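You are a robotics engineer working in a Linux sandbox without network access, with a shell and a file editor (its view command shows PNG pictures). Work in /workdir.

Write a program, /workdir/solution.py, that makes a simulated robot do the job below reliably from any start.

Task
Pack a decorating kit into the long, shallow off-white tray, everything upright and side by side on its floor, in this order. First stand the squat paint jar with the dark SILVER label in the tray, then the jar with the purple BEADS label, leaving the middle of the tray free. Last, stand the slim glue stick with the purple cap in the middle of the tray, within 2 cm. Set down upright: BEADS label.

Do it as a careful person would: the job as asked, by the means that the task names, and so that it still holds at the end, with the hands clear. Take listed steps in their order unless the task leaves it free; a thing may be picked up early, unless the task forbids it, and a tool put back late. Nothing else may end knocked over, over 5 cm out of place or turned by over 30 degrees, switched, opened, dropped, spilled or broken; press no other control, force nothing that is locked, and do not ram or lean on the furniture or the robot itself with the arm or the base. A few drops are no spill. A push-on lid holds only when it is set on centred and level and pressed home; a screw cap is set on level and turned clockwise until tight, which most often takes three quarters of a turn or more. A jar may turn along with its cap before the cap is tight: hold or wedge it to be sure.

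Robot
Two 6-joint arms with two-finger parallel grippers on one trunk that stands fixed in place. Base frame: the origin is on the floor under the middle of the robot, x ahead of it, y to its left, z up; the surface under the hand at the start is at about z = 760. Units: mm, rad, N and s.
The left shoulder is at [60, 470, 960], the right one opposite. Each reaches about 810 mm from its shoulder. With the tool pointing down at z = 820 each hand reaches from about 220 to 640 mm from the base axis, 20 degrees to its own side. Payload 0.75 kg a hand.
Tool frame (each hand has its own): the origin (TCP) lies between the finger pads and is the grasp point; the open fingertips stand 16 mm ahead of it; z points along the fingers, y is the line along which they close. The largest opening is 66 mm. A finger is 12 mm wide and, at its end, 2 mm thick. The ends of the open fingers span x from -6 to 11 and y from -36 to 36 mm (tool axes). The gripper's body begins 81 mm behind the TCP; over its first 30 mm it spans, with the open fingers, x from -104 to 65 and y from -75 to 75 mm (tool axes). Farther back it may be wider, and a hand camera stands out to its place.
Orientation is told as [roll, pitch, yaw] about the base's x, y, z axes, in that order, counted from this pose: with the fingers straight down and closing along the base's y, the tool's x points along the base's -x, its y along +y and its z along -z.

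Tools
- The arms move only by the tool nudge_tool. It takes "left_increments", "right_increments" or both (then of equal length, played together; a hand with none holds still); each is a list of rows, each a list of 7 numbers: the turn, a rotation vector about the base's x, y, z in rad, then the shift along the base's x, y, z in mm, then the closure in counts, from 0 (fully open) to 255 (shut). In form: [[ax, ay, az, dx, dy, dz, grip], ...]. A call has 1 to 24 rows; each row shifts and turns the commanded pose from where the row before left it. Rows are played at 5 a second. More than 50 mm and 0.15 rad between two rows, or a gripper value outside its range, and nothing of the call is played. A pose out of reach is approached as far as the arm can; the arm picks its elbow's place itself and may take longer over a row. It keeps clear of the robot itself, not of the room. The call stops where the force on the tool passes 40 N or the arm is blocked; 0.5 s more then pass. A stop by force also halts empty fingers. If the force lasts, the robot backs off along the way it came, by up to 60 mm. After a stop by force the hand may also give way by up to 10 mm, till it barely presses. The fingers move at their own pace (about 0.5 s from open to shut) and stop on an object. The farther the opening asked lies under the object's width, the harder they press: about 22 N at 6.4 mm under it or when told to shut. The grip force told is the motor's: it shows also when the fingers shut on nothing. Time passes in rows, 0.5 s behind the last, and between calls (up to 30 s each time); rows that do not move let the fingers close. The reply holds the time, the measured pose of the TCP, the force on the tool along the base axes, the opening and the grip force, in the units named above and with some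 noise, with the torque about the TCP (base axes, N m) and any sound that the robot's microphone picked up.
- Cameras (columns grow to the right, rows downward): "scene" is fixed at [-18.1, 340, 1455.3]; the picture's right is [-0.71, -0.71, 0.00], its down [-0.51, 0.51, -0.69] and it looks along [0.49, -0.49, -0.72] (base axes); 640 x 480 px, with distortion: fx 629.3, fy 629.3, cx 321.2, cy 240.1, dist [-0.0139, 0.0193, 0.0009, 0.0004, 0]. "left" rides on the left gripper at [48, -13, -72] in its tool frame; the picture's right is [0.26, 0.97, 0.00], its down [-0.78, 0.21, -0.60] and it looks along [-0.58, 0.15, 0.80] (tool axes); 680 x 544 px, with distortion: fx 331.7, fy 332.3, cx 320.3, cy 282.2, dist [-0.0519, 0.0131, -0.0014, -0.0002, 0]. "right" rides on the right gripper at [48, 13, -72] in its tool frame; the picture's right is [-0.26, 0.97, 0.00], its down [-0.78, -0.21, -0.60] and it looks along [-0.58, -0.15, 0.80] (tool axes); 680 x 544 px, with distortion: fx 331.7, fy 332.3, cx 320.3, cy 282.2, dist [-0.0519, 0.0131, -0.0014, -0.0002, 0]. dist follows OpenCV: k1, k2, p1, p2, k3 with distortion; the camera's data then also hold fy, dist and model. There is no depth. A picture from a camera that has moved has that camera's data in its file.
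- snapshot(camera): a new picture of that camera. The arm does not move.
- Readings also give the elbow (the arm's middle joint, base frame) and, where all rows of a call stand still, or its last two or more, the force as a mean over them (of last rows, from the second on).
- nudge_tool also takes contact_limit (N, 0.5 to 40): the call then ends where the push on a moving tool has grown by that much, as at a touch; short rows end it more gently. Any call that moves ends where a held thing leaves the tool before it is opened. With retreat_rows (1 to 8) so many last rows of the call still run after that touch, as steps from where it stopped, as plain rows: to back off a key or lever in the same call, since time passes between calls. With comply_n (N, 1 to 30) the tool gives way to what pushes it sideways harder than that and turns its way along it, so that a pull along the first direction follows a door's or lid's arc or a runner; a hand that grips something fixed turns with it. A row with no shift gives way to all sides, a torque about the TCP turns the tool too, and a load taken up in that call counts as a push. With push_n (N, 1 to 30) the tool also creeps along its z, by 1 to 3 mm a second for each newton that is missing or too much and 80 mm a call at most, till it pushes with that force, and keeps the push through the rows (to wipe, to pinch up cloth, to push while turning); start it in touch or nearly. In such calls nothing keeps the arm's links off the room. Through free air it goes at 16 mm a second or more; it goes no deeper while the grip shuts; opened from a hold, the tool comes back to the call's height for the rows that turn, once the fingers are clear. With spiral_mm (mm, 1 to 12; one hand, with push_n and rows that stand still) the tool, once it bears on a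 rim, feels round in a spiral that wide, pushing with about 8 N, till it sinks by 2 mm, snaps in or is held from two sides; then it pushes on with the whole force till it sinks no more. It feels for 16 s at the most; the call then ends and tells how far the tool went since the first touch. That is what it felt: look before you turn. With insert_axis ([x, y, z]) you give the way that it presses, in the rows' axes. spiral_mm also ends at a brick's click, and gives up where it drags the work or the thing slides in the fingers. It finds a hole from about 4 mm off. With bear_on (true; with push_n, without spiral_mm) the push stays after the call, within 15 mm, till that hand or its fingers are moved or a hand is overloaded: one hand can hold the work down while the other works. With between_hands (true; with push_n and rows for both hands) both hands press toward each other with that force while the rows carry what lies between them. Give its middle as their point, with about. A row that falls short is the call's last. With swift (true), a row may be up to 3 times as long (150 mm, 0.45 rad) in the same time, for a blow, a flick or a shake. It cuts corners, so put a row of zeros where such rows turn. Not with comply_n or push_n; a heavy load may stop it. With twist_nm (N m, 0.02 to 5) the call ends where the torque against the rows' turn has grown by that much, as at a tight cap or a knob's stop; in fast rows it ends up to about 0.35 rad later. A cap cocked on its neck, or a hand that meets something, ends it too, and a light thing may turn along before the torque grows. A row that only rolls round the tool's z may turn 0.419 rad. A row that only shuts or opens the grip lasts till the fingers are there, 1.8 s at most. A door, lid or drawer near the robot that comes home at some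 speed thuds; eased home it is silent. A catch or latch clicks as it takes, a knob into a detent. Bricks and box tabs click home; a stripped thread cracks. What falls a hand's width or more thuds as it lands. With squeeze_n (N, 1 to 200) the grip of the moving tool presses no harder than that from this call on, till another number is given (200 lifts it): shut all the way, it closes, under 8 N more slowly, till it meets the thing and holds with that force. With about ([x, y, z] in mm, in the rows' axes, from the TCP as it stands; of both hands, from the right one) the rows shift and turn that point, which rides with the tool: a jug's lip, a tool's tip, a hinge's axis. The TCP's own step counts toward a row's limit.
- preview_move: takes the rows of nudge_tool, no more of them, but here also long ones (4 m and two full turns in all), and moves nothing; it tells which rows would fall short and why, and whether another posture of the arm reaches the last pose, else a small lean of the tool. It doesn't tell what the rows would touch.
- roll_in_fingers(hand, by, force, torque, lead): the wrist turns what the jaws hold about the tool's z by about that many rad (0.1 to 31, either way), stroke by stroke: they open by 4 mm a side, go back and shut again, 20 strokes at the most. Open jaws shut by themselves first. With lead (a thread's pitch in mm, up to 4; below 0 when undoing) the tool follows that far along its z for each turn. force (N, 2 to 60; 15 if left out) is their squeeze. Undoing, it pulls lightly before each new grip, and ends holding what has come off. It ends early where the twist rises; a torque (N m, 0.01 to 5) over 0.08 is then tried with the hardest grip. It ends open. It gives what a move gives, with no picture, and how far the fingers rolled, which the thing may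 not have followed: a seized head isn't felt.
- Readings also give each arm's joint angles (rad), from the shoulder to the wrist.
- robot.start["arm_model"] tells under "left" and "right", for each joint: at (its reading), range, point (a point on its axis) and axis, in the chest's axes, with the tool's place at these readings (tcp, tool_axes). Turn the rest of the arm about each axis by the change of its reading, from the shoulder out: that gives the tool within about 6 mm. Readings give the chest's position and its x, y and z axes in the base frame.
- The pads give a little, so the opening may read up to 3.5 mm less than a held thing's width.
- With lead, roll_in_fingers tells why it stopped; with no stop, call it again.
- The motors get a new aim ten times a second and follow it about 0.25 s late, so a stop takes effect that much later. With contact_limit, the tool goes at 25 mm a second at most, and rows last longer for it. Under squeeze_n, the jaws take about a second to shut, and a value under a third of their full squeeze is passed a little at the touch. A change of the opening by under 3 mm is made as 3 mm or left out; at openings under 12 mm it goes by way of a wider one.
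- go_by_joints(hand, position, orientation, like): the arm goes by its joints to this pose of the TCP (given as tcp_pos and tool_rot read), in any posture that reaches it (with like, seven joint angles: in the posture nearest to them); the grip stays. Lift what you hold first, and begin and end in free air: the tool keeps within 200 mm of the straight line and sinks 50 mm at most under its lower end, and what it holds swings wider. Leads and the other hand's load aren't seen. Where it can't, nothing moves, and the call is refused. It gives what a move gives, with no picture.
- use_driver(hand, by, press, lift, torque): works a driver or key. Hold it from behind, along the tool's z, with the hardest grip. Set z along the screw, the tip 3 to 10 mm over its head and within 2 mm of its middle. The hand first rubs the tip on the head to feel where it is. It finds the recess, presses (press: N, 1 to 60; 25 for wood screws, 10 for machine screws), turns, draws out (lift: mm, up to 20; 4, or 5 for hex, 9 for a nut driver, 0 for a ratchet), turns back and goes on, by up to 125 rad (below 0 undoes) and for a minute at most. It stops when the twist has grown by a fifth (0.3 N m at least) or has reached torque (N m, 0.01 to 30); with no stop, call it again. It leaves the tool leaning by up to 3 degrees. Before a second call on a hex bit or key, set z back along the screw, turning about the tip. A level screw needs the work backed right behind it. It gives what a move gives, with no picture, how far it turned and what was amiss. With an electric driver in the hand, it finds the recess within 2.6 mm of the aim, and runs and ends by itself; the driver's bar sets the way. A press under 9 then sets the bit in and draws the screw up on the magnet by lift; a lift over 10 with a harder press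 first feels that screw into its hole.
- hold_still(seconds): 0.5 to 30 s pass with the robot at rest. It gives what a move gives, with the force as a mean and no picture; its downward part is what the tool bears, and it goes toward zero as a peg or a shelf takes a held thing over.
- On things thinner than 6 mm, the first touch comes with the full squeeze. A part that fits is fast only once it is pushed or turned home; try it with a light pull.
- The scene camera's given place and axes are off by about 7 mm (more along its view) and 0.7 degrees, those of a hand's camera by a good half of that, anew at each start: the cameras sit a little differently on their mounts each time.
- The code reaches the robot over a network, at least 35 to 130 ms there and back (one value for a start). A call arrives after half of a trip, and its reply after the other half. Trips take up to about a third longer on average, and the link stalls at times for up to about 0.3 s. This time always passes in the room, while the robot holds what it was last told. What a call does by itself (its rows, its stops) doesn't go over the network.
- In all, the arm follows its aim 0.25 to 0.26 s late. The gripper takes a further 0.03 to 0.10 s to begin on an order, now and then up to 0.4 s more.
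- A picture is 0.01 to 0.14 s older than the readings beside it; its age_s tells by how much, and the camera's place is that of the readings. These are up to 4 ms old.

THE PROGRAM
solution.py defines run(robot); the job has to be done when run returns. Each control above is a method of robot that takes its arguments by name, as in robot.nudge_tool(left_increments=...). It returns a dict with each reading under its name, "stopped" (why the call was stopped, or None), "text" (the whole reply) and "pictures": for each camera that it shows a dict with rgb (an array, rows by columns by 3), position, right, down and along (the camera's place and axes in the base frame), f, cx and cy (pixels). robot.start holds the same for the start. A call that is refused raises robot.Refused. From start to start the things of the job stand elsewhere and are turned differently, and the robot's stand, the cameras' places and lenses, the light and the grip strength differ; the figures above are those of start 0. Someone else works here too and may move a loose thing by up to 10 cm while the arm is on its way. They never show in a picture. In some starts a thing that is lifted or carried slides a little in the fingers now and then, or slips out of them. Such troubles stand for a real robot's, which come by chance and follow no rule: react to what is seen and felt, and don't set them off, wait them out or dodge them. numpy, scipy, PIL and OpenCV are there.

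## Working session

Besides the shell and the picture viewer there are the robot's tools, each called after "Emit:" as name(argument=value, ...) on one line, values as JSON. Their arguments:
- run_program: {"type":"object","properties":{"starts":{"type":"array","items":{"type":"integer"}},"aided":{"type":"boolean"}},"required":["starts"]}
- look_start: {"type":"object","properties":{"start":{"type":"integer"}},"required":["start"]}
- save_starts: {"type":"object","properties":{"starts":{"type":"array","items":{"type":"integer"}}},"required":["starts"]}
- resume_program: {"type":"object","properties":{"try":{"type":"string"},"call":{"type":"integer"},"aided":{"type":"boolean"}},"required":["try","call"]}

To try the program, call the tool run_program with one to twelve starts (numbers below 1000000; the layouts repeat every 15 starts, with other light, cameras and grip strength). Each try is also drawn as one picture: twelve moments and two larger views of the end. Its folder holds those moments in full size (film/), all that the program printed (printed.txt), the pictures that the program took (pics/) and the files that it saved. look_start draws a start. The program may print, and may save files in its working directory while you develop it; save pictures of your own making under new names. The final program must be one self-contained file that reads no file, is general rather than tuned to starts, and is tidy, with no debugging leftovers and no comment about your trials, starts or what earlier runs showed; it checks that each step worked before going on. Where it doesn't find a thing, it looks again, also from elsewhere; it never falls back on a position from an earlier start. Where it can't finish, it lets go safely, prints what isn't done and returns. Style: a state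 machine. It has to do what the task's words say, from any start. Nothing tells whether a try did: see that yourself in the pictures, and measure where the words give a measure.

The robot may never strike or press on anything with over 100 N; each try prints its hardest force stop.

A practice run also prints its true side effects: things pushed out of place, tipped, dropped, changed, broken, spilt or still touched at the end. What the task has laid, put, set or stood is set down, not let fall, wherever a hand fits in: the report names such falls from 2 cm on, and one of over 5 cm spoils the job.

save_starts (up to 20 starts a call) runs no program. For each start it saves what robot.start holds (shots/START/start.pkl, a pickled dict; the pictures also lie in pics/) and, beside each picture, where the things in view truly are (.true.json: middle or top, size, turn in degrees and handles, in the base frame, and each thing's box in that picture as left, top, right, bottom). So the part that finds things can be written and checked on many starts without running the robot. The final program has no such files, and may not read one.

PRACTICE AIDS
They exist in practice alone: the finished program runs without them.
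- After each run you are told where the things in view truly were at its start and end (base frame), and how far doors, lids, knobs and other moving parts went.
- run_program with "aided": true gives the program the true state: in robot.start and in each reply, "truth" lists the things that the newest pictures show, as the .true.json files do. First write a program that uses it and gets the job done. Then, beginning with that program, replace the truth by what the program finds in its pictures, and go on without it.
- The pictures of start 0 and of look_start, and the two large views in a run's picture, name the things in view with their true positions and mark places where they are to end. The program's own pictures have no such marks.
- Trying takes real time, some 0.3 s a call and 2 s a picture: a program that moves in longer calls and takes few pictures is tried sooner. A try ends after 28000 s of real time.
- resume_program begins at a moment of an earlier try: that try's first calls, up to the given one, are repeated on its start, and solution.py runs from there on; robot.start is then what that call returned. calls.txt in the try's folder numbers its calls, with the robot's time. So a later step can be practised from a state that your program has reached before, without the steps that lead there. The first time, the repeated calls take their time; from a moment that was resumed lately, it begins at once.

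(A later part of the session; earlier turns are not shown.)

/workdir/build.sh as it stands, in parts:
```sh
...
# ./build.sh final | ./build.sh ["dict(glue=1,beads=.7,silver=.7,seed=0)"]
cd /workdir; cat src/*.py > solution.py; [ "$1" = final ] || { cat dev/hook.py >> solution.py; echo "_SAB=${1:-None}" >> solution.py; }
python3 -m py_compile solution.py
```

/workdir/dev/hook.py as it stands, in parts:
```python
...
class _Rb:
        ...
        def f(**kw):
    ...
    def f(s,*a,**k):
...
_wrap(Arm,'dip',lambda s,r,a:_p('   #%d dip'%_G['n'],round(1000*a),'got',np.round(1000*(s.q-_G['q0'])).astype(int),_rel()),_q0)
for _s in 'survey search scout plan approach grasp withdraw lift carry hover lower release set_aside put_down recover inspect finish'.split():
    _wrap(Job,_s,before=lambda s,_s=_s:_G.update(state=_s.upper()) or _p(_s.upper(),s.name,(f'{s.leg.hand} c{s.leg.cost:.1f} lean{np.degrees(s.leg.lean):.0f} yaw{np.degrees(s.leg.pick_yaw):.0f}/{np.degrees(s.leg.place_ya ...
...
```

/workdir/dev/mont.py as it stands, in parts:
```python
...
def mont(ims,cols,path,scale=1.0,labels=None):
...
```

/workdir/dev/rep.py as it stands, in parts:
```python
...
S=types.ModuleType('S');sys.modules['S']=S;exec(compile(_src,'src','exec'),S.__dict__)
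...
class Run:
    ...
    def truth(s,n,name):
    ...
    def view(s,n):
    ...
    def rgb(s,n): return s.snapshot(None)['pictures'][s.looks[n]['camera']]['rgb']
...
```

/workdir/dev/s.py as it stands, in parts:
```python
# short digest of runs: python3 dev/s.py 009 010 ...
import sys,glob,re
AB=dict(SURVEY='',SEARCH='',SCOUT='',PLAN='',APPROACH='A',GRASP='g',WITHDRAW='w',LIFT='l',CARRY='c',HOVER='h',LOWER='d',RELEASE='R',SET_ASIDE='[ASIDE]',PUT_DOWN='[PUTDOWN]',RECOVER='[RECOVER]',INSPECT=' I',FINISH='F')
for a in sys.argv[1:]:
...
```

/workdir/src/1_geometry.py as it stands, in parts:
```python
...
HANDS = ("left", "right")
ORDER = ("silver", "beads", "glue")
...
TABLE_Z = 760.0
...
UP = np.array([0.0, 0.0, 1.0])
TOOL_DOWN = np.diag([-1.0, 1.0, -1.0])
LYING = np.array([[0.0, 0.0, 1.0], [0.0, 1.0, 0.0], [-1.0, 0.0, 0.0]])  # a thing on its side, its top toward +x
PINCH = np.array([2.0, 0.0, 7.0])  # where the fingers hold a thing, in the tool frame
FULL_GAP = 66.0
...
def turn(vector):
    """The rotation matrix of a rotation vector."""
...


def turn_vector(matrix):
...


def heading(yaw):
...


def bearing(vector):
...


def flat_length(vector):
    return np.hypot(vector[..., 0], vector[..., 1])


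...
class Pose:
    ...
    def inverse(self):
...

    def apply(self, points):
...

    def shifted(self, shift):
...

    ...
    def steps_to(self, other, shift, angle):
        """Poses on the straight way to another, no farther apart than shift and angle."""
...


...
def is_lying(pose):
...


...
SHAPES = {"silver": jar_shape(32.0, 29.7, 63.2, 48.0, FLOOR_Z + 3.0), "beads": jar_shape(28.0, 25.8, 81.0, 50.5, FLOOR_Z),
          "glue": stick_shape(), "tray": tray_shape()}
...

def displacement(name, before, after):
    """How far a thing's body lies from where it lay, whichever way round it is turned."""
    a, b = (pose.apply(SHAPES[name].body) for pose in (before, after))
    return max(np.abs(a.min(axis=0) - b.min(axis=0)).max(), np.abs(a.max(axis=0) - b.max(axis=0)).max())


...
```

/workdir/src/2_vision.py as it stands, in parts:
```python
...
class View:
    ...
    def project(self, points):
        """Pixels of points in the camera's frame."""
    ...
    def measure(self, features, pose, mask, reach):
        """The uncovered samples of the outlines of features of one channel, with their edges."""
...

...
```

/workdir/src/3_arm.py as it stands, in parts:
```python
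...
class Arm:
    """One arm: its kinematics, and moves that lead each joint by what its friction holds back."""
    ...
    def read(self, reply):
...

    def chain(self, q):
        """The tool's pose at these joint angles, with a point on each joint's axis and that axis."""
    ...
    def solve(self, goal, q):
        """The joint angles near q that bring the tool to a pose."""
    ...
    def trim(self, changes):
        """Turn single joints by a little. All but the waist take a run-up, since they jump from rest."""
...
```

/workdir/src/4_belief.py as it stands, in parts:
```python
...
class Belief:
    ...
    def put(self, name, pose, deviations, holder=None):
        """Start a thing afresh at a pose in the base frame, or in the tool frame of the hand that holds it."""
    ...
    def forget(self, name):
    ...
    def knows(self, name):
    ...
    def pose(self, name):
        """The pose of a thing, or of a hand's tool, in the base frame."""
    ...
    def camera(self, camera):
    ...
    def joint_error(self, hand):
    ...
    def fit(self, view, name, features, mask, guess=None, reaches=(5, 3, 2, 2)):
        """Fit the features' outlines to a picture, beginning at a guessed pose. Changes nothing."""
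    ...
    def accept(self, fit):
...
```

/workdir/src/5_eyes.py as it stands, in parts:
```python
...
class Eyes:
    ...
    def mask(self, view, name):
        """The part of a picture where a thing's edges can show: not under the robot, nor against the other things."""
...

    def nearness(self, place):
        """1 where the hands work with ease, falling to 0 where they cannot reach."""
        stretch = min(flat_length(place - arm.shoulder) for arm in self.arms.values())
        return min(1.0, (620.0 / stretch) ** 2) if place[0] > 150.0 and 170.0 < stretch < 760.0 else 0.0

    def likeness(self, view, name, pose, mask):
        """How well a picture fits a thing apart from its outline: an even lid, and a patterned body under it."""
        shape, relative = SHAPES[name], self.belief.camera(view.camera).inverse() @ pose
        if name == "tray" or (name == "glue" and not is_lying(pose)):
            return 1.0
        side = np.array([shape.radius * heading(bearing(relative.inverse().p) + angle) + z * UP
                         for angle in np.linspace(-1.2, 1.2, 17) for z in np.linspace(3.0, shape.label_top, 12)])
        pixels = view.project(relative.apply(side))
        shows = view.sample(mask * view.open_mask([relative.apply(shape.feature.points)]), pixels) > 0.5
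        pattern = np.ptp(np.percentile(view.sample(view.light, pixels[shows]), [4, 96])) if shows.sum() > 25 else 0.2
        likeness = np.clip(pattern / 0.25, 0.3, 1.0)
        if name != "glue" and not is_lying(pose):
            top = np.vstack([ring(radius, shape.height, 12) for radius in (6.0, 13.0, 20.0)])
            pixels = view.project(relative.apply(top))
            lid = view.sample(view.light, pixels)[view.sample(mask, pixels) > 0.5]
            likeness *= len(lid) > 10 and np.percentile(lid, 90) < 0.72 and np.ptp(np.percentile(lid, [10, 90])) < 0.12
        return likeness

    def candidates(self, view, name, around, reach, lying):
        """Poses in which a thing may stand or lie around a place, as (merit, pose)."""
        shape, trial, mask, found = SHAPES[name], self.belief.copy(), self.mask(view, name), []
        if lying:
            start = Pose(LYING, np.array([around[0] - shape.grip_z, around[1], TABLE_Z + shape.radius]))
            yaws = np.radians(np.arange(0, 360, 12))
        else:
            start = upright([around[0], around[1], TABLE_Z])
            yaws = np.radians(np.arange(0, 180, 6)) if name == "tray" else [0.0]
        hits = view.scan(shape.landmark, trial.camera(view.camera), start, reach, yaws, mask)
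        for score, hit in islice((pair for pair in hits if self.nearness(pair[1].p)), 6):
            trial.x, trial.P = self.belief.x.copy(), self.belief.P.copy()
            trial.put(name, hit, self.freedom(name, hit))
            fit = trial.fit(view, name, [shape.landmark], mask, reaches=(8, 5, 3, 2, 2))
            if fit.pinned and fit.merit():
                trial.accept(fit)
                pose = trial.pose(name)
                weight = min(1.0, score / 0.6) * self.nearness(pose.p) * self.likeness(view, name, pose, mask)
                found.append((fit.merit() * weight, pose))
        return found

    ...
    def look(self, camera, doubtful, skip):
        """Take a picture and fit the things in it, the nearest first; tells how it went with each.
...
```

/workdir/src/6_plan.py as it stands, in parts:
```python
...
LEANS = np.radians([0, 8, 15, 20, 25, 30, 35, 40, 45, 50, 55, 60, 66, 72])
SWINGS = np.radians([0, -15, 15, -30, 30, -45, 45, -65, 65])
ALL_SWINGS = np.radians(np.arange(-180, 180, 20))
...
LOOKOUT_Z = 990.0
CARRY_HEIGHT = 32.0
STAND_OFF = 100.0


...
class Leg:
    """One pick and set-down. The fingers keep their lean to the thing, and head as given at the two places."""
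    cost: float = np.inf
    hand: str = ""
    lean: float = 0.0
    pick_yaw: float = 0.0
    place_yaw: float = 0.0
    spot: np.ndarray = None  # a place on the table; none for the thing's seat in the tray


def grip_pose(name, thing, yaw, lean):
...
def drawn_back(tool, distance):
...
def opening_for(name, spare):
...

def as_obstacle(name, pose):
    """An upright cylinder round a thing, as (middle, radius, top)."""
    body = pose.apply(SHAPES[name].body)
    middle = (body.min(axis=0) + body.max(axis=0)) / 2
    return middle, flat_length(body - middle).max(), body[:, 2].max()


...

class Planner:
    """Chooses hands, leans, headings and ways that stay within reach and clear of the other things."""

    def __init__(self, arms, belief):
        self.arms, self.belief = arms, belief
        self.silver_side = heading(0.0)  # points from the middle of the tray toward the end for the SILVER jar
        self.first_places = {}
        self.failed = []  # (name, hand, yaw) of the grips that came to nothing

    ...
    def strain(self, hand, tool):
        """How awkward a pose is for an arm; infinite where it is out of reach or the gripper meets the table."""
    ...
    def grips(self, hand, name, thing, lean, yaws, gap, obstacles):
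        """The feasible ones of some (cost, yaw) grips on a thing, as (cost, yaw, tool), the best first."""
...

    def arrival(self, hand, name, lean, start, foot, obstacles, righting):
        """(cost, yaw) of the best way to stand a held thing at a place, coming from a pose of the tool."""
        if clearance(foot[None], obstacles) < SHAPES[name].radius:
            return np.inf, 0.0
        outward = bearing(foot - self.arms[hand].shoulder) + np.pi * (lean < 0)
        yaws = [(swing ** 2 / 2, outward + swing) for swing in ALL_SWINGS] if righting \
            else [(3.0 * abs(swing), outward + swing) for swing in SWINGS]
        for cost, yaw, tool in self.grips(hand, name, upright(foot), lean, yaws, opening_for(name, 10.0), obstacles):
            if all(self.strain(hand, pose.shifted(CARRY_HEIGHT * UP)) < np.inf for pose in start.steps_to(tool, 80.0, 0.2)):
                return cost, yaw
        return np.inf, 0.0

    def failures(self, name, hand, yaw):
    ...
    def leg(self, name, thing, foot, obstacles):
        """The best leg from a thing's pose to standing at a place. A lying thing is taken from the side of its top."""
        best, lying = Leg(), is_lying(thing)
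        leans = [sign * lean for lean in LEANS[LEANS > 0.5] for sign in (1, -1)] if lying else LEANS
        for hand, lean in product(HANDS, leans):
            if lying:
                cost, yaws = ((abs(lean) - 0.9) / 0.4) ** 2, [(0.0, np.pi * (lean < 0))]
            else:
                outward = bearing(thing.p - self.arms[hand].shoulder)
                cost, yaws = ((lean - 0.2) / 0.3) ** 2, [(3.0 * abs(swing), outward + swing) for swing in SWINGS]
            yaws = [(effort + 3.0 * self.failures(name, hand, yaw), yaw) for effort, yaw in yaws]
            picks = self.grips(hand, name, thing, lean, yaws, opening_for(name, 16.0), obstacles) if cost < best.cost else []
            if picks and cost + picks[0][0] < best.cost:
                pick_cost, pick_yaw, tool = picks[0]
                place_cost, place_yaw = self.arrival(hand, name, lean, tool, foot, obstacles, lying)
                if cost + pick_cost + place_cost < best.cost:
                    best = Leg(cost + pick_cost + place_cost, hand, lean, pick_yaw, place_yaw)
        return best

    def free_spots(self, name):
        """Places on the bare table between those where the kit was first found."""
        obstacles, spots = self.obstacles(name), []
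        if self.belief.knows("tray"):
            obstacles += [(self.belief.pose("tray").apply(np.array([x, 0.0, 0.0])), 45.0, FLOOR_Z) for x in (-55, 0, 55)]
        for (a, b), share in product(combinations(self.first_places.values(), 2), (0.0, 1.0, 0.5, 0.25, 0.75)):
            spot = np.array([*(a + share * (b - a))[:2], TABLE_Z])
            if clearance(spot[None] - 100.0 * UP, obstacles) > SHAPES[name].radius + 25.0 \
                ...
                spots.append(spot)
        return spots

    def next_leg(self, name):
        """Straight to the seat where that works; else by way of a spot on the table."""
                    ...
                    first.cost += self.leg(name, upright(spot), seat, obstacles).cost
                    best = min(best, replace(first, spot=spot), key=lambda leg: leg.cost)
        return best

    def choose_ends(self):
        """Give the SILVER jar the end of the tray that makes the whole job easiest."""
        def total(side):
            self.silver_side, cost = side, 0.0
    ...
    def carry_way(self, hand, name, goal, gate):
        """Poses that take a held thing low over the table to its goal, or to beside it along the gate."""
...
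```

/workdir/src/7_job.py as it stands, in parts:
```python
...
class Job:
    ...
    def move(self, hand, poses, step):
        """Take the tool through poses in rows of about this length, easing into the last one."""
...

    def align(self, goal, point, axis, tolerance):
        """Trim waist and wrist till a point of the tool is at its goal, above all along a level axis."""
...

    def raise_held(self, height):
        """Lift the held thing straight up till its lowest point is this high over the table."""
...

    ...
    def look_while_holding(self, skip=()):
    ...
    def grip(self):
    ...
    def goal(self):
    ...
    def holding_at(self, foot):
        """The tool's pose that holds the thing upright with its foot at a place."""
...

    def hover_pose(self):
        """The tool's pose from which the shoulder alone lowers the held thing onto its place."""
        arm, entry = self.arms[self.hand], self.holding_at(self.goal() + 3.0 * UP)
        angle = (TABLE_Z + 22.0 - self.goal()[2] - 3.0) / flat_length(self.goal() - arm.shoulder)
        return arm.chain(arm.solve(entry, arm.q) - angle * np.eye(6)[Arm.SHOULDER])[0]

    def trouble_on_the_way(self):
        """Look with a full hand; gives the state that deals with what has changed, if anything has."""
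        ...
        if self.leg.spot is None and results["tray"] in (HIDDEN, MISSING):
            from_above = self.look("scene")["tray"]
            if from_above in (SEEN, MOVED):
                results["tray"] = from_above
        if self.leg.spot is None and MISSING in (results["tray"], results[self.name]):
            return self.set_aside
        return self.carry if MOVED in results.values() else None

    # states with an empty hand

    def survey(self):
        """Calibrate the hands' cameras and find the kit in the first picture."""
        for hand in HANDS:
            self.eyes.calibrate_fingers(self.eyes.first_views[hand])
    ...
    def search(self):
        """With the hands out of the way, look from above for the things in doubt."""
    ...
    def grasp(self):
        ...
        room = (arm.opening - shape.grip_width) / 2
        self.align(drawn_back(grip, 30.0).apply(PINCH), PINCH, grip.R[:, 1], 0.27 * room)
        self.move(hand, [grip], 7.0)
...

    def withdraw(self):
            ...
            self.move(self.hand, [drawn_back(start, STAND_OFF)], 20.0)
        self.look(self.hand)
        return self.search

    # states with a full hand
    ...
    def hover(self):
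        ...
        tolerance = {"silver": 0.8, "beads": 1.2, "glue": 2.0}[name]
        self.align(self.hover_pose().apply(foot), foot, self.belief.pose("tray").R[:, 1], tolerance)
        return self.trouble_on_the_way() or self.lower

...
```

```bash
cd /workdir && cat > dev/hov.py <<'E'
import sys,glob,re,numpy as np
rows=[];trims=[]
for a in sys.argv[1:]:
  for d in sorted(glob.glob(f'/workdir/runs/{a}*')):
    st=None;cur=None
    for l in open(d+'/dbg.txt'):
        w=l.split(' ')
        if w[0].isupper() and w[0]:
            st=w[0]
            if st=='HOVER': cur=dict(d=d.split('/')[-1],n=w[1],H=[],L=[],T=[],nt=0);rows.append(cur)
            elif st in('RELEASE','CARRY') and cur and 'end' not in cur: cur['end']=st[0]
            continue
        m=re.search(r'intray\[(.*?)\]',l)
        if st in('HOVER','LOWER') and ' look ' in l and ' look S' not in l and m:
            cur[st[0]].append([float(x) for x in m.group(1).split()])
        if st in('HOVER','GRASP') and ' trim ' in l:
            ch=eval(re.search(r'\{.*\}',l).group(0));got=[int(x) for x in re.search(r'got \[(.*?)\]',l).group(1).split()]
            trims.append((st,ch.get(0,0),ch.get(4,0),*got))
            if st=='HOVER': cur['nt']+=1
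for n in('silver','beads','glue'):
    R=[r for r in rows if r['n']==n and r['L'] and abs(r['H'][0][1])<20]
    z0=np.array([r['H'][0][2] for r in R]);z1=np.array([r['H'][-1][2] for r in R]);Lx=np.array([r['L'][-1] for r in R])
    print(n,len(R),'z hover %.1f+-%.1f min %.1f; after trim %.1f+-%.1f min %.1f'%(z0.mean(),z0.std(),z0.min(),z1.mean(),z1.std(),z1.min()),'trims %.1f'%np.mean([r['nt'] for r in R]),'retries',sum(r.get('end')=='C' for r in R),'land |x| %.1f+-%.1f y rms %.1f'%(np.abs(Lx[:,0]).mean(),np.abs(Lx[:,0]).std(),np.sqrt((Lx[:,1]**2).mean())))
T=np.array([t[1:] for t in trims if t[0]=='HOVER']);print('trim got mean',T[:,2:].mean(0).round(1),'sd',T[:,2:].std(0).round(1))
k=T[:,0]!=0;print('waist err',(T[k,2]-T[k,0]).std().round(1),'asked',T[k,0].std().round(1));k=T[:,1]!=0;print('wrist err',(T[k,6]-T[k,1]).std().round(1),'asked',T[k,1].std().round(1))
E
python3 dev/hov.py 012 014 015; sed -n '/^HOVER silver/,/RELEASE/p' runs/015_start5/dbg.txt | grep "move l"; grep -h -A1 "^HOVER" runs/01[45]*/dbg.txt | grep move | sed 's/.*err/err/' | head -40
```

```text
silver 23 z hover 18.1+-2.4 min 13.7; after trim 17.0+-6.5 min 6.3 trims 2.5 retries 3 land |x| 48.0+-2.3 y rms 2.2
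beads 19 z hover 18.3+-3.4 min 11.8; after trim 18.2+-3.1 min 13.4 trims 1.2 retries 0 land |x| 50.4+-1.3 y rms 1.8
glue 27 z hover 21.3+-3.2 min 12.4; after trim 21.4+-2.7 min 13.8 trims 0.3 retries 0 land |x| 51.7+-67.2 y rms 2.5
trim got mean [-0.5  0.9  0.   2.1 -3.5 -3.2] sd [ 2.   2.3  5.9  7.8 11.3  8.7]
waist err 1.9 asked 2.4
wrist err 6.0 asked 10.0
   #20 move l [549.6  54.9 844.6] err(r,t,z) [-2.7 -1.9 -4.8] lead [ -2  -3 -11  -1  -2  -1]
   #30 move l [549.8  55.2 855.7] err(r,t,z) [ -0.4   0.3 -10.3] lead [  1 -70   4   1 -12  -2]
   #31 move l [547.9  56.7 858.6] err(r,t,z) [ 0.1 -0.4  0.1] lead [ -2 -62  -7   2   0   2]
   #34 move l [551.   54.  844.6] err(r,t,z) [-3.1 -1.1 -8.2] lead [ -2 -12  -1  -3 -14   6]
   #45 move l [552.6  54.1 855.7] err(r,t,z) [-2.5 -0.1 -2.1] lead [  1 -64  -8  -2  -4  -2]
   #46 move l [549.4  55.3 858.6] err(r,t,z) [-1.3  0.7 -2. ] lead [  0  -8 -18   0   4   9]
   #49 move l [551.7  53.2 844.6] err(r,t,z) [-1.1  0.8 -2.9] lead [  4 -15   8   0 -16   3]
err(r,t,z) [-0.4  0.7 -4. ] lead [ -2 -10   3   1  -8  -1]
err(r,t,z) [-0.5 -1.5 -1.6] lead [ 1 -6 -9 -2  0  5]
err(r,t,z) [-1.3 -1.9 -1.9] lead [ -3 -56   2  -5  -8   4]
err(r,t,z) [-0.2 -0.2 -6. ] lead [ -2 -20   4  -3 -13   0]
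err(r,t,z) [ 0.5  0.1 -4. ] lead [  2 -13  -9   4  -6  -2]
err(r,t,z) [-1.3 -0.8 -3.2] lead [  4 -31  -3  -4  -4   4]
err(r,t,z) [ 1.1 -3.9 -1.9] lead [  4 -17  18   1 -14  -2]
err(r,t,z) [-1.6 -0.9 -3. ] lead [ -1 -10  -4  -7  -6   8]
err(r,t,z) [-0.8 -0.7 -4.5] lead [  3 -22  17  -3 -23   4]
err(r,t,z) [-0.3 -0.2 -3.7] lead [ -5 -10   0  19   1  -8]
err(r,t,z) [-2.3 -1.1 -4.2] lead [ -2  -6 -11  -3  -2   1]
err(r,t,z) [-0.  -0.8 -4.2] lead [  1 -51   4  -1  -5   3]
err(r,t,z) [ 0.3 -0.4 -0.6] lead [ -2 -12   4   0  -8   6]
err(r,t,z) [-1.6 -0.7 -4.3] lead [ 4 -8 -2 -4 -7  9]
err(r,t,z) [-1.8 -0.9 -5.7] lead [ -2 -11  -6   3  -2  -6]
err(r,t,z) [ 0.  -0.9 -2.1] lead [ -2 -12   6  -7  -3  12]
err(r,t,z) [-1.7  0.1 -4. ] lead [ -2 -12   1   0 -11  -2]
err(r,t,z) [-1.   1.4 -9.7] lead [  0 -59   9   2 -14  -1]
err(r,t,z) [-0.9  0.8 -1. ] lead [  4  -9   8  -8 -12   4]
err(r,t,z) [-1.2 -0.4  0.1] lead [  1  -6  -1  -3 -11   6]
err(r,t,z) [-1.7  0.3 -4. ] lead [-2 -5  2  2 -9 -7]
err(r,t,z) [ 0.8 -0.5  0.3] lead [-2 -3 -1 10 -4 -4]
err(r,t,z) [ 2.3 -1.2  3.2] lead [  1 -19   5   0  -9  -2]
err(r,t,z) [-1.2 -2.  -3.8] lead [  5 -14  -2  -6  -5   5]
err(r,t,z) [ 3.1 -0.3  2.5] lead [  0 -21  22   6 -21  -8]
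err(r,t,z) [-0.9  1.3 -1.7] lead [  4  -3 -13   3   1   8]
err(r,t,z) [ 0.7 -0.8 -0.1] lead [ -4 -30   4  -6  -9   2]
err(r,t,z) [-1.1  0.4 -4.1] lead [  2 -13   4   2 -10   1]
err(r,t,z) [-0.6  0.5 -0.2] lead [-2 -8 -3  0 -9 -1]
err(r,t,z) [-2.  -0.  -5.5] lead [ 0 -9 -1  2 -9 -2]
err(r,t,z) [ 0.6 -1.1  1.6] lead [ 5 -8 -5 -3 -1  7]
err(r,t,z) [-2.7 -1.9 -4.8] lead [ -2  -3 -11  -1  -2  -1]
err(r,t,z) [-3.1 -1.1 -8.2] lead [ -2 -12  -1  -3 -14   6]
err(r,t,z) [-1.1  0.8 -2.9] lead [  4 -15   8   0 -16   3]
err(r,t,z) [0.7 1.6 0.2] lead [ 1 -8 -1 -2 -9  4]
err(r,t,z) [1.7 1.2 4.6] lead [  2 -31   7   3  -5   3]
err(r,t,z) [-0.  -0.6 -1.8] lead [ -1  -9   6  -4 -10   3]
err(r,t,z) [-1.6  0.  -5.5] lead [  0 -15   8   2 -12  -2]
err(r,t,z) [-0.8  0.4 -4.6] lead [ -2 -12   1   3  -8  -1]
```

```bash
cd /workdir && cat dev/mont.py; cat > /tmp/a.py <<'E'
import sys;sys.path.insert(0,'/workdir/dev')
from rep import *
from mont import mont
ims=[]
for d,ns in (('015_start1',(45,55,60,62)),('015_start3',(69,75,78,82))):
    R=Run(d)
    for n in ns:
        v=R.view(n);B=R.eyes.belief;t=R.truth(n,'beads');c=B.camera(v.camera).inverse()
        u=v.project(c.apply(np.array(t['centre'])));s=int(75*v.focal[0]/np.linalg.norm(c.apply(np.array(t['centre']))))
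        im=cv2.copyMakeBorder(R.rgb(n),300,300,300,300,0);x,y=(u+300).astype(int)
        ims.append(cv2.resize(im[y-s:y+s,x-s:x+s],(400,400),interpolation=cv2.INTER_CUBIC))
mont(ims,4,'/workdir/m.png',1,[str(k) for k in range(8)])
E
python3 /tmp/a.py
```

```text
import cv2,numpy as np
def mont(ims,cols,path,scale=1.0,labels=None):
    H=max(i.shape[0] for i in ims);W=max(i.shape[1] for i in ims);out=[]
    for k,i in enumerate(ims):
        a=np.zeros((H,W,3),np.uint8);a[:i.shape[0],:i.shape[1]]=i[:,:,::-1]
        a=cv2.resize(a,None,fx=scale,fy=scale,interpolation=cv2.INTER_AREA if scale<1 else cv2.INTER_CUBIC)
        cv2.putText(a,str(labels[k] if labels else k),(4,18),0,.6,(0,255,255),2);out.append(a)
    while len(out)%cols: out.append(np.zeros_like(out[0]))
    cv2.imwrite(path,np.vstack([np.hstack(out[i:i+cols]) for i in range(0,len(out),cols)]))
```

View /workdir/m.png

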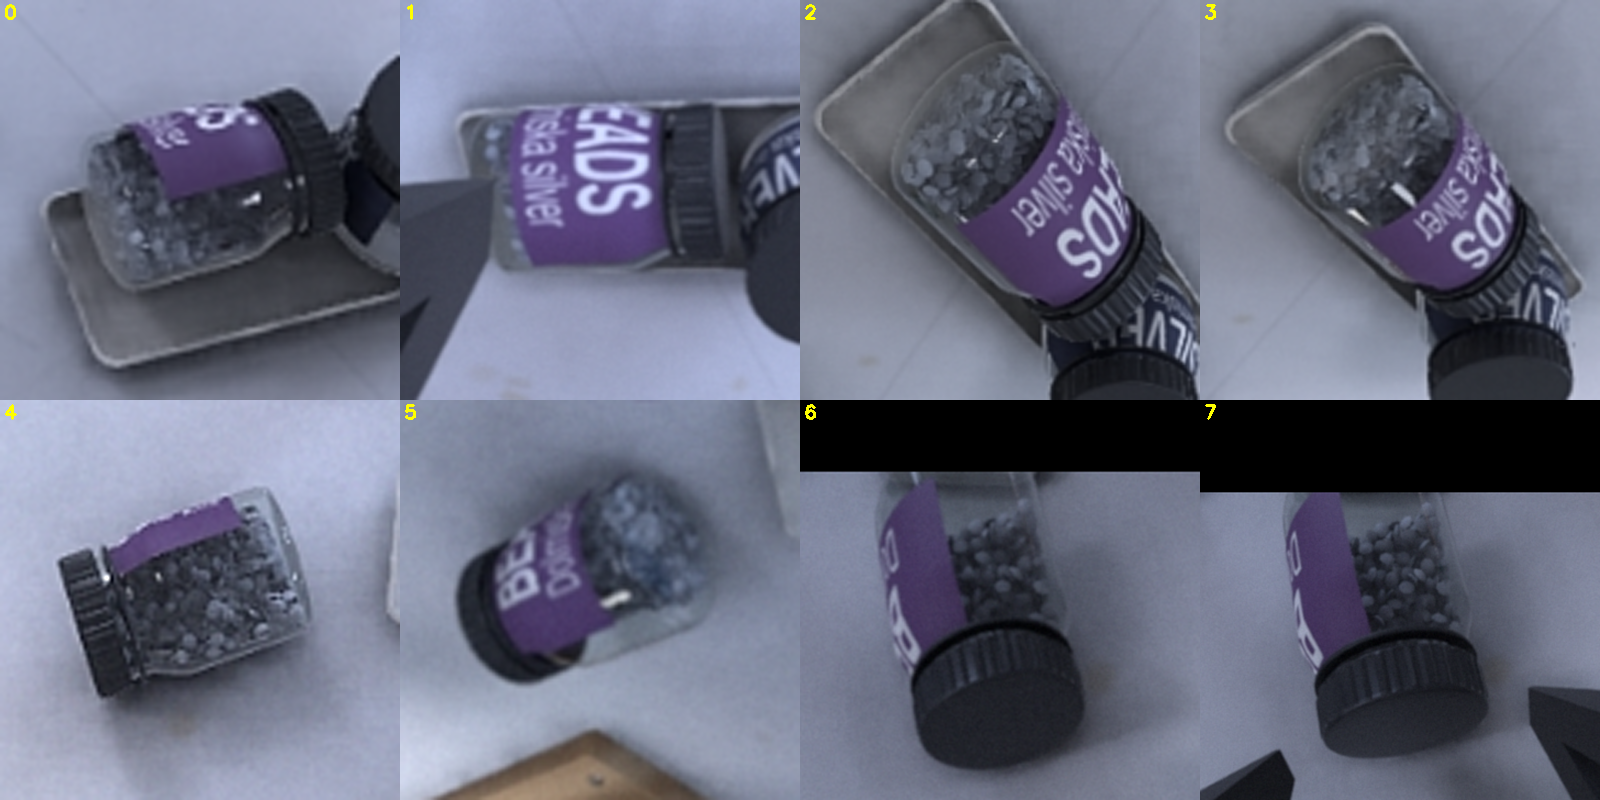

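```bash
cd /workdir && cat > /tmp/a.py <<'E'
import sys;sys.path.insert(0,'/workdir/dev')
from rep import *
from mont import mont
ims=[]
R=Run('015_start1');print([t for t in R.log[55][2]['truth'] if 'bead' in t['name']])
for n in (43,45,48,55,57,60,62,74):
    v=R.view(n);e=R.eyes;B=e.belief;B.forget('beads');B.accept(B.fit(v,'silver',[S.SHAPES['silver'].feature],e.mask(v,'silver')))
    T=B.pose('tray');sg=np.sign(T.R[:,0]@S.heading(np.radians(69)))
    ax=S.heading(np.radians(69-3));mid=T.apply(np.array([-30.1*sg,14.2*sg,32.]))
    p=S.Pose(S.turn(S.bearing(ax)*S.UP)@S.LYING,mid-39*ax)
    m=e.mask(v,'beads');cs=sorted(e.candidates(v,'beads',e.lost_at.get('beads',mid),320.,True),key=lambda a:-a[0])[:3]
    B.put('beads',p,[4,4,2,.05,.05,.1]);f=B.fit(v,'beads',[S.SHAPES['beads'].feature],e.mask(v,'beads'),reaches=(8,5,3,2,2));B.accept(f)
    print(n,'sup %.2f inl %.0f pinned %s'%(f.support,f.inliers,f.pinned),B.pose('beads').p-p.p,[(round(a,2),(b.apply(74*S.UP)-p.apply(74*S.UP)).round(0).tolist()) for a,b in cs])
    c=B.camera(v.camera).inverse();u=v.project(c.apply(mid));s=int(75*v.focal[0]/np.linalg.norm(c.apply(mid)))
    im=cv2.copyMakeBorder(R.rgb(n),300,300,300,300,0);x,y=(u+300).astype(int);im=cv2.resize(im[y-s:y+s,x-s:x+s],(400,400),interpolation=cv2.INTER_CUBIC)
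    o,d,ok=v.measure([S.SHAPES['beads'].feature],c@B.pose('beads'),e.mask(v,'beads'),2)
    for q,k in zip(o.pixels,ok): cv2.circle(im,tuple(((q+300.5-[x-s,y-s])*200/s).astype(int)),2,(0,255,0) if k else (255,0,0),-1)
    ims.append(im)
mont(ims,4,'/workdir/m.png',1,[43,45,48,55,57,60,62,74])
E
OMP_NUM_THREADS=1 python3 /tmp/a.py
```

```text
[{'name': 'bead jar', 'centre': [529.0, 66.0, 792.0], 'size': [56.0, 56.0, 78.0], 'yaw': -20.0, 'tilt': 90, 'foot_top_z': [755.0, 829.0]}, {'name': 'bead jar lid', 'centre': [541.0, 100.0, 792.0], 'size': [52.0, 52.0, 13.0], 'yaw': -20.0, 'tilt': 90, 'foot_top_z': [758.0, 826.0]}]
43 sup 0.00 inl 0 pinned False [ 0. -0.  0.] [(np.float64(0.43), [203.0, -257.0, -4.0]), (np.float64(0.26), [232.0, -282.0, -4.0]), (np.float64(0.25), [181.0, -265.0, -4.0])]
45 sup 0.70 inl 8 pinned True [1.71 3.51 1.38] [(np.float64(0.9), [0.0, 10.0, -4.0]), (np.float64(0.54), [-327.0, -228.0, -4.0]), (np.float64(0.42), [-30.0, -53.0, -5.0])]
48 sup 0.00 inl 0 pinned False [ 0. -0.  0.] []
55 sup 0.16 inl 5 pinned False [-2.93  0.53  0.89] [(np.float64(0.82), [24.0, 60.0, -4.0]), (np.float64(0.76), [6.0, 13.0, -4.0]), (np.float64(0.65), [-13.0, 14.0, -4.0])]
57 sup 0.00 inl 0 pinned False [ 0. -0.  0.] [(np.float64(0.7), [-3.0, -7.0, -4.0]), (np.float64(0.33), [-10.0, 12.0, -3.0])]
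60 sup 0.00 inl 0 pinned False [0. 0. 0.] []
62 sup 0.00 inl 0 pinned False [ 0. -0.  0.] [(np.float64(0.13), [190.0, -252.0, -4.0])]
74 sup 0.00 inl 0 pinned False [0. 0. 0.] []
```

View /workdir/m.png

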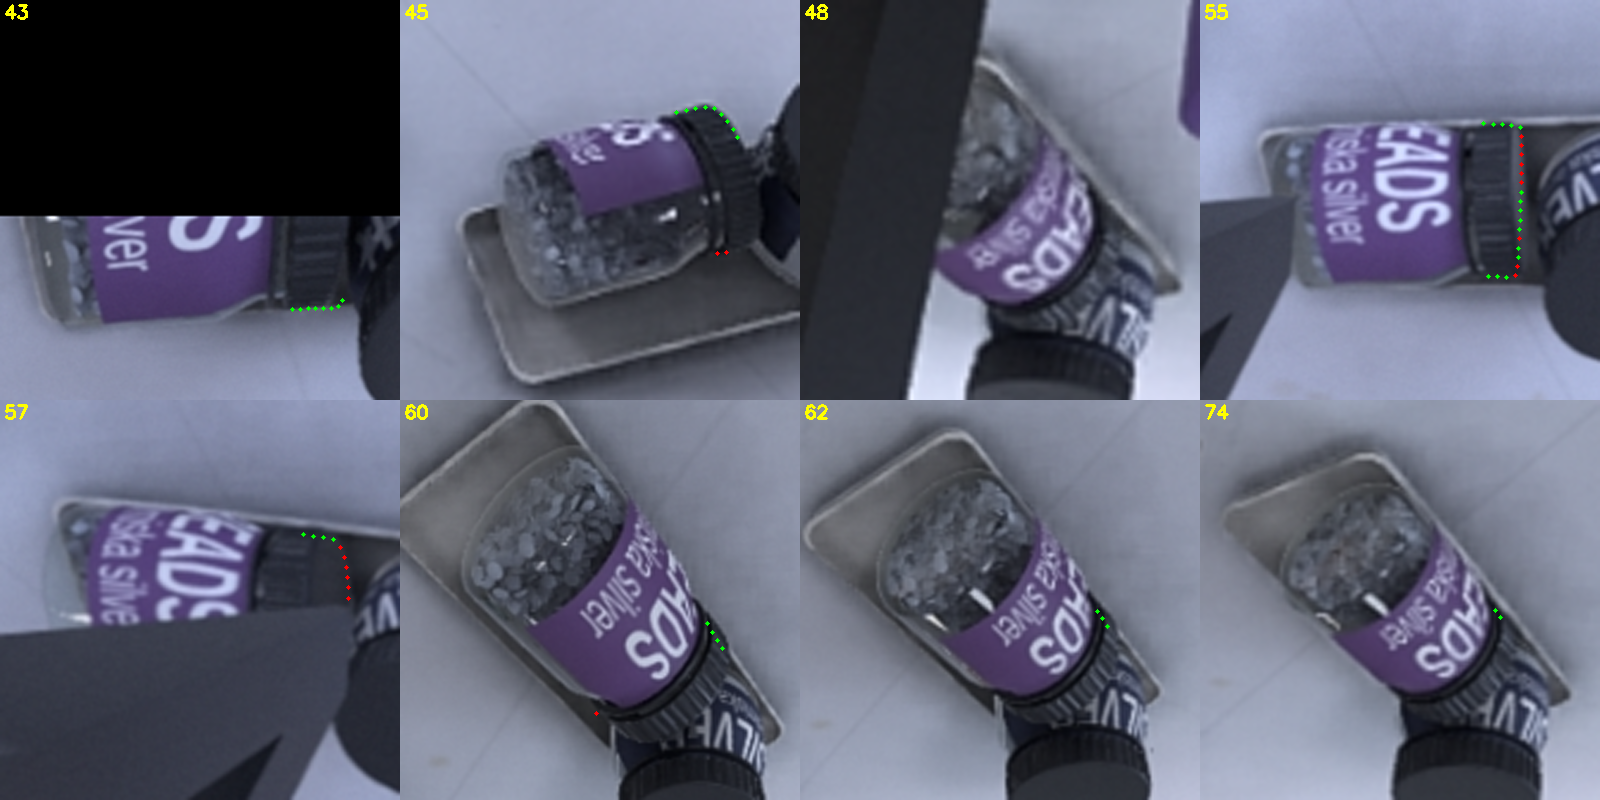

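```bash
cd /workdir && cat > /tmp/a.py <<'E'
import sys;sys.path.insert(0,'/workdir/dev')
from rep import *
R=Run('015_start1');v=R.view(45);e=R.eyes;B=e.belief
P=S.Planner(R.arms,B);P.first_places=dict(silver=np.array([430.,190,760]),beads=np.array([430.,-110,760]),glue=np.array([366.,11,760]),tray=np.array([549.,83,760]))
T=B.pose('tray');sg=np.sign(T.R[:,0]@S.heading(np.radians(69)));P.silver_side=S.heading(np.radians(69))
ax=S.heading(np.radians(69));mid=T.apply(np.array([-30.1*sg,14.2*sg,32.]))
import time
for name,r,h in(('beads',28,39),('glue',12.4,48)):
  for d in(0,8,-15):
    for a in (69,249,159,339):
      ax=S.heading(np.radians(a));m=mid+d*S.heading(np.radians(69));m[2]=764+r+8*(a in(159,339))
      B.forget('beads');B.put(name,S.Pose(S.turn(S.bearing(ax)*S.UP)@S.LYING,m-h*ax),[0]*6);t=time.time();l=P.next_leg(name);print(name,d,a,round(l.cost,1),l.hand,np.degrees(l.lean).round(),l.spot,'%.1fs'%(time.time()-t))
E
OMP_NUM_THREADS=1 python3 /tmp/a.py
```

```text
beads 0 69 inf  0.0 None 0.0s
beads 0 249 8.8 right -50.0 [430. -35. 760.] 0.3s
beads 0 159 8.8 left -60.0 [430. 115. 760.] 0.3s
beads 0 339 inf  0.0 None 0.0s
beads 8 69 inf  0.0 None 0.0s
beads 8 249 8.9 right -50.0 [430. -35. 760.] 0.2s
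beads 8 159 8.5 left -60.0 [430. 115. 760.] 0.3s
beads 8 339 inf  0.0 None 0.0s
beads -15 69 17.3 left 66.0 [430. 115. 760.] 0.1s
beads -15 249 8.7 right -55.0 [430. -35. 760.] 0.3s
beads -15 159 14.4 left 72.0 [430. 115. 760.] 0.2s
beads -15 339 inf  0.0 None 0.0s
glue 0 69 inf  0.0 None 0.0s
glue 0 249 9.8 right 50.0 [430. 115. 760.] 0.4s
glue 0 159 10.1 left -60.0 [430.  40. 760.] 0.5s
glue 0 339 inf  0.0 None 0.0s
glue 8 69 inf  0.0 None 0.0s
glue 8 249 9.8 right 50.0 [430. 115. 760.] 0.4s
glue 8 159 10.2 left -60.0 [430.  40. 760.] 0.5s
glue 8 339 inf  0.0 None 0.0s
glue -15 69 inf  0.0 None 0.0s
glue -15 249 9.8 right 55.0 [430.  40. 760.] 0.5s
glue -15 159 10.0 left -60.0 [430.  40. 760.] 0.5s
glue -15 339 inf  0.0 None 0.0s
```

```bash
cd /workdir && cat > dev/ed.py <<'E'
def sub(f,a,b):
    f='/workdir/'+f;s=open(f).read();assert s.count(a)==1,(f,a,s.count(a));open(f,'w').write(s.replace(a,b))
def between(f,a,b,new):
    f='/workdir/'+f;s=open(f).read();i=s.index(a);j=s.index(b,i);open(f,'w').write(s[:i]+new+s[j:])
E
python3 - <<'E'
import sys;sys.path.insert(0,'/workdir/dev')
from ed import *
f='src/1_geometry.py'
sub(f,'''LYING = np.array([[0.0, 0.0, 1.0], [0.0, 1.0, 0.0], [-1.0, 0.0, 0.0]])  # a thing on its side, its top toward +x
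''','')
sub(f,'''def displacement(''','''def laid(name, middle, yaw):
    """A thing on its side on the table, with its top toward a heading."""
    shape = SHAPES[name]
    foot = np.array([middle[0], middle[1], TABLE_Z + shape.radius]) - shape.height / 2 * heading(yaw)
    return Pose(turn(yaw * UP) @ turn([0.0, np.pi / 2, 0.0]), foot)


def as_obstacle(name, pose):
    """An upright cylinder round a thing, as (middle, radius, top)."""
    body = pose.apply(SHAPES[name].body)
    middle = (body.min(axis=0) + body.max(axis=0)) / 2
    return middle, flat_length(body - middle).max(), body[:, 2].max()


def clearance(points, obstacles):
    """The least distance of points from upright cylinders."""
    least = np.inf
    for middle, radius, top in obstacles:
        aside, above = flat_length(points - middle) - radius, points[:, 2] - top
        distance = np.where((aside > 0) & (above > 0), np.hypot(aside, above), np.maximum(aside, above))
        least = min(least, distance.min())
    return least


def displacement(''')
sub(f,'''def flat_length(vector):''','''def unit(vector):
    return vector / np.linalg.norm(vector)


def flat_length(vector):''')
f='src/6_plan.py'
between(f,'def as_obstacle(','class Planner','')
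sub(f,'''    spot: np.ndarray = None  # a place on the table; none for the thing's seat in the tray
''','''    spot: np.ndarray = None  # a place on the table; none for the thing's seat in the tray
    laying: Pose = None  # the tool's pose at that spot, if the thing is only laid there another way round
''')
sub(f,'''SWINGS = np.radians([0, -15''','''RIGHTING_LEANS = np.outer(LEANS[LEANS > 0.5], [1, -1]).ravel()
TURNING_LEANS = np.radians(np.outer([90, 100, 80, 110, 70, 120, 60, 130, 50], [1, -1]).ravel())
SWINGS = np.radians([0, -15''')
sub(f,'''            if all(self.strain(hand, pose.shifted(CARRY_HEIGHT * UP)) < np.inf for pose in start.steps_to(tool, 80.0, 0.2)):
                return cost, yaw
''','''            if self.can_carry(hand, start, tool):
                return cost, yaw
''')
sub(f,'''    def arrival(self''','''    def can_carry(self, hand, start, end):
        return all(self.strain(hand, pose.shifted(CARRY_HEIGHT * UP)) < np.inf for pose in start.steps_to(end, 80.0, 0.2))

    def arrival(self''')
sub(f,'''        leans = [sign * lean for lean in LEANS[LEANS > 0.5] for sign in (1, -1)] if lying else LEANS
        for hand, lean in product(HANDS, leans):
''','''        for hand, lean in product(HANDS, RIGHTING_LEANS if lying else LEANS):
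''')
sub(f,'''    def free_spots(self, name):
        """Places on the bare table between those where the kit was first found."""''','''    def free_spots(self, name, room=25.0):
        """Places on the bare table between those where the kit was first found."""''')
sub(f,"SHAPES[name].radius + 25.0 \\","SHAPES[name].radius + room \\")
sub(f,'''    def next_leg(self, name):''','''    def turning_leg(self, name):
        """For a thing that lies so that no hand can stand it up: lay it on a free spot, turned so that one can."""
        thing, obstacles, gap = self.belief.pose(name), self.obstacles(name), opening_for(name, 16.0)
        picks = []
        for hand, lean in product(HANDS, TURNING_LEANS):
            yaw = np.pi * (lean < 0)
            effort = ((abs(lean) - np.pi / 2) / 0.5) ** 2 + 3.0 * self.failures(name, hand, yaw)
            picks += [(hand, lean, *grip) for grip in self.grips(hand, name, thing, lean, [(effort, yaw)], gap, obstacles)]
        best = Leg()
        for spot, top in product(self.free_spots(name, 45.0), ALL_SWINGS[::2]):
            target = laid(name, spot, top)
            rest = self.leg(name, target, spot, obstacles).cost + flat_length(spot - thing.p) / 100
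            for hand, lean, cost, yaw, tool in picks:
                if cost + rest < best.cost:
                    for total, _, end in self.grips(hand, name, target, lean, [(cost + rest, yaw)], gap, obstacles):
                        total += np.linalg.norm(turn_vector(end.R @ tool.R.T))
                        if total < best.cost and self.can_carry(hand, tool, end):
                            best = Leg(total, hand, lean, yaw, yaw, spot, end)
        return best

    def next_leg(self, name):''')
sub(f,'''                    best = min(best, replace(first, spot=spot), key=lambda leg: leg.cost)
        return best
''','''                    best = min(best, replace(first, spot=spot), key=lambda leg: leg.cost)
        if is_lying(thing) and best.cost > 18.0:
            turning = self.turning_leg(name)
            best = turning if turning.cost + 14.0 < best.cost else best
        return best
''')
f='src/5_eyes.py'
between(f,'    def nearness(','    def likeness(','''    def plausibility(self, name, pose):
        """1 for a free place where the hands work with ease; less far out, or far from where the thing was lost."""
        shape = SHAPES[name]
        stretch = min(flat_length(pose.p - arm.shoulder) for arm in self.arms.values())
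        if pose.p[0] < 150.0 or not 170.0 < stretch < 760.0:
            return 0.0
        standing = [as_obstacle(thing, self.belief.pose(thing)) for thing in ORDER
                    if thing != name and self.belief.knows(thing) and not is_lying(self.belief.pose(thing))]
        if name != "tray" and clearance(pose.apply(np.outer([0.2, 0.5, 0.8], shape.height * UP)), standing) < 0.0:
            return 0.0
        strayed = flat_length(pose.p - self.lost_at.get(name, pose.p))
        return min(1.0, (620.0 / stretch) ** 2) * np.clip(1.25 - strayed / 600.0, 0.6, 1.0)

''')
sub(f,'''            start = Pose(LYING, np.array([around[0] - shape.grip_z, around[1], TABLE_Z + shape.radius]))
''','''            start = laid(name, around, 0.0)
''')
sub(f,"if self.nearness(pair[1].p)), 6)","if self.plausibility(name, pair[1])), 6)")
sub(f,"* self.nearness(pose.p) *","* self.plausibility(name, pose) *")
f='src/7_job.py'
between(f,'    def align(','    def raise_held(','''    def align(self, goal, point, way, axis, tolerance):
        """Trim waist and wrist till a point of the tool, going along a way, will meet its goal: above all along an axis."""
        arm, joints = self.arms[self.hand], [Arm.WAIST, Arm.WRIST]
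        weights = np.array([unit(np.cross(way, np.cross(axis, UP))), 0.6 * unit(np.cross(way, axis)), 0.2 * unit(way)])
        for _ in range(5):
            tool, points, axes = arm.chain(arm.q + self.belief.joint_error(self.hand))
            here = tool.apply(point)
            error = weights @ (goal - here) * [1.0, 1.0, 0.0]
            effects = weights @ np.cross(axes[joints], here - points[joints]).T
            changes = np.linalg.solve(effects.T @ effects + 1500.0 * np.eye(2), effects.T @ error)
            gain = np.linalg.norm(error) - np.linalg.norm(error - effects @ changes)
            if abs(error[0]) < tolerance and (abs(error[1]) < 0.6 * (tolerance + 1.6) or gain < 0.8):
                return
            changes = {joint: np.clip(change, -0.04, 0.04) for joint, change, effect in zip(joints, changes, effects.T)
                       if abs(change) * np.linalg.norm(effect) > 0.35}
            if changes:
                arm.trim(changes)

''')
sub(f,"self.align(drawn_back(grip, 30.0).apply(PINCH), PINCH, grip.R[:, 1], 0.27 * room)","self.align(grip.apply(PINCH), PINCH, grip.R[:, 2], grip.R[:, 1], 0.27 * room)")
between(f,'    def hover_pose(','    def trouble_on_the_way(','''    def hover_pose(self):
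        """The tool's pose from which the shoulder alone lowers the held thing onto its place."""
        arm, entry = self.arms[self.hand], self.holding_at(self.goal() + 3.0 * UP)
        angle = (TABLE_Z + HOVER_HEIGHT - self.goal()[2] - 3.0) / flat_length(self.goal() - arm.shoulder)
        return arm.chain(arm.solve(entry, arm.q) - angle * np.eye(6)[Arm.SHOULDER])[0]

''')
sub(f,'''        self.align(self.hover_pose().apply(foot), foot, self.belief.pose("tray").R[:, 1], tolerance)
''','''        entry = self.goal() + 3.0 * UP
        self.align(entry, foot, entry - self.hover_pose().apply(foot), self.belief.pose("tray").R[:, 1], tolerance)
''')
sub(f,'''        self.look("scene")
        self.look_while_holding()
        return self.carry

''','''        self.look("scene")
        self.look_while_holding()
        return self.lay_aside if self.leg.laying else self.carry

    def lay_aside(self):
        """Take a lying thing to where it is to lie another way round."""
        way = self.planner.carry_way(self.hand, self.name, self.leg.laying.shifted(CARRY_HEIGHT * UP), np.zeros(3))
        self.move(self.hand, way, 20.0)
        self.look_while_holding()
        return self.put_down

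''')
sub(f,'''            self.look(self.hand)
            return self.carry
''','''            self.look(self.hand)
            return self.lift
''')
sub('src/6_plan.py','CARRY_HEIGHT = 32.0\n','CARRY_HEIGHT = 32.0\nHOVER_HEIGHT = 25.0\n')
sub('dev/hook.py',"lift carry hover","lift lay_aside carry hover")
sub('dev/s.py',"LIFT='l',","LIFT='l',LAY_ASIDE='[LAY]',")
E
cat > dev/cover.py <<'E'
import sys;sys.path.insert(0,'/workdir/dev')
from rep import *
import time
R=Run('015_start1');v=R.view(45);e=R.eyes;B=e.belief
P=S.Planner(R.arms,B);P.first_places=dict(silver=np.array([430.,190,760]),beads=np.array([430.,-110,760]),glue=np.array([366.,11,760]),tray=np.array([549.,83,760]))
P.silver_side=S.heading(np.radians(69));B.forget('glue');tm=0
for name in sys.argv[1:]:
  B.forget('beads')
  for x,y in((529,66),(330,0),(430,0),(430,-120),(520,-50),(590,-20),(600,200),(280,150)):
    s=''
    for a in range(0,360,30):
      p=S.laid(name,(x,y),np.radians(a+9));p.p[2]+=8*(x==529);B.put(name,p,[0]*6);t=time.time();l=P.next_leg(name);tm=max(tm,time.time()-t)
      s+=' %5s'%('-' if l.cost==np.inf else '%s%.0f'%('T' if l.laying else '',l.cost))
    print(name,(x,y),s)
print(tm)
E
OMP_NUM_THREADS=1 python3 dev/cover.py beads glue
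```

```text
beads (529, 66)      -     -     -     -     -     9     8     9     8    T7    T8     -
beads (330, 0)     T2     8     8     8     8     7     7     8     8     7     8    11
beads (430, 0)     T3    T2     7     7     8     7     7     8     8     7    T1    T2
beads (430, -120)     T2    T2    T2     8     8     8     8    10     8     7     7    12
beads (520, -50)     T4    T3    T3    11     8     8     8     8     8     8     -    T8
beads (590, -20)      -     -     -     -    17     9     9     9     9     -     -     -
beads (600, 200)     T8   T10     -     8     9     -     -     -     -     -     -     -
beads (280, 150)      9     8     8     9    T2     8     8     8     8     9     9     9
glue (529, 66)      -     -     -     -     -    10    10    10    10     -   T12     -
glue (330, 0)     T2     9     9    10    11     9     9     9    11     9     9    13
glue (430, 0)     T3    T2    10     9    10     9     9     9     9     9    12    T2
glue (430, -120)     T2    T2    T2    10    10    10    10    13    10     9     9    13
glue (520, -50)     T4    T3    T3    15    10    10    10    10    10    10     -    T8
glue (590, -20)      -     -     -     -     -    11    11    11    10     -     -     -
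glue (600, 200)    T11     -     -    10    10     -     -     -     -     -     -     -
glue (280, 150)     10    10    10    11    T2    10    10    10    10    10    11    11
1.8746671676635742
```

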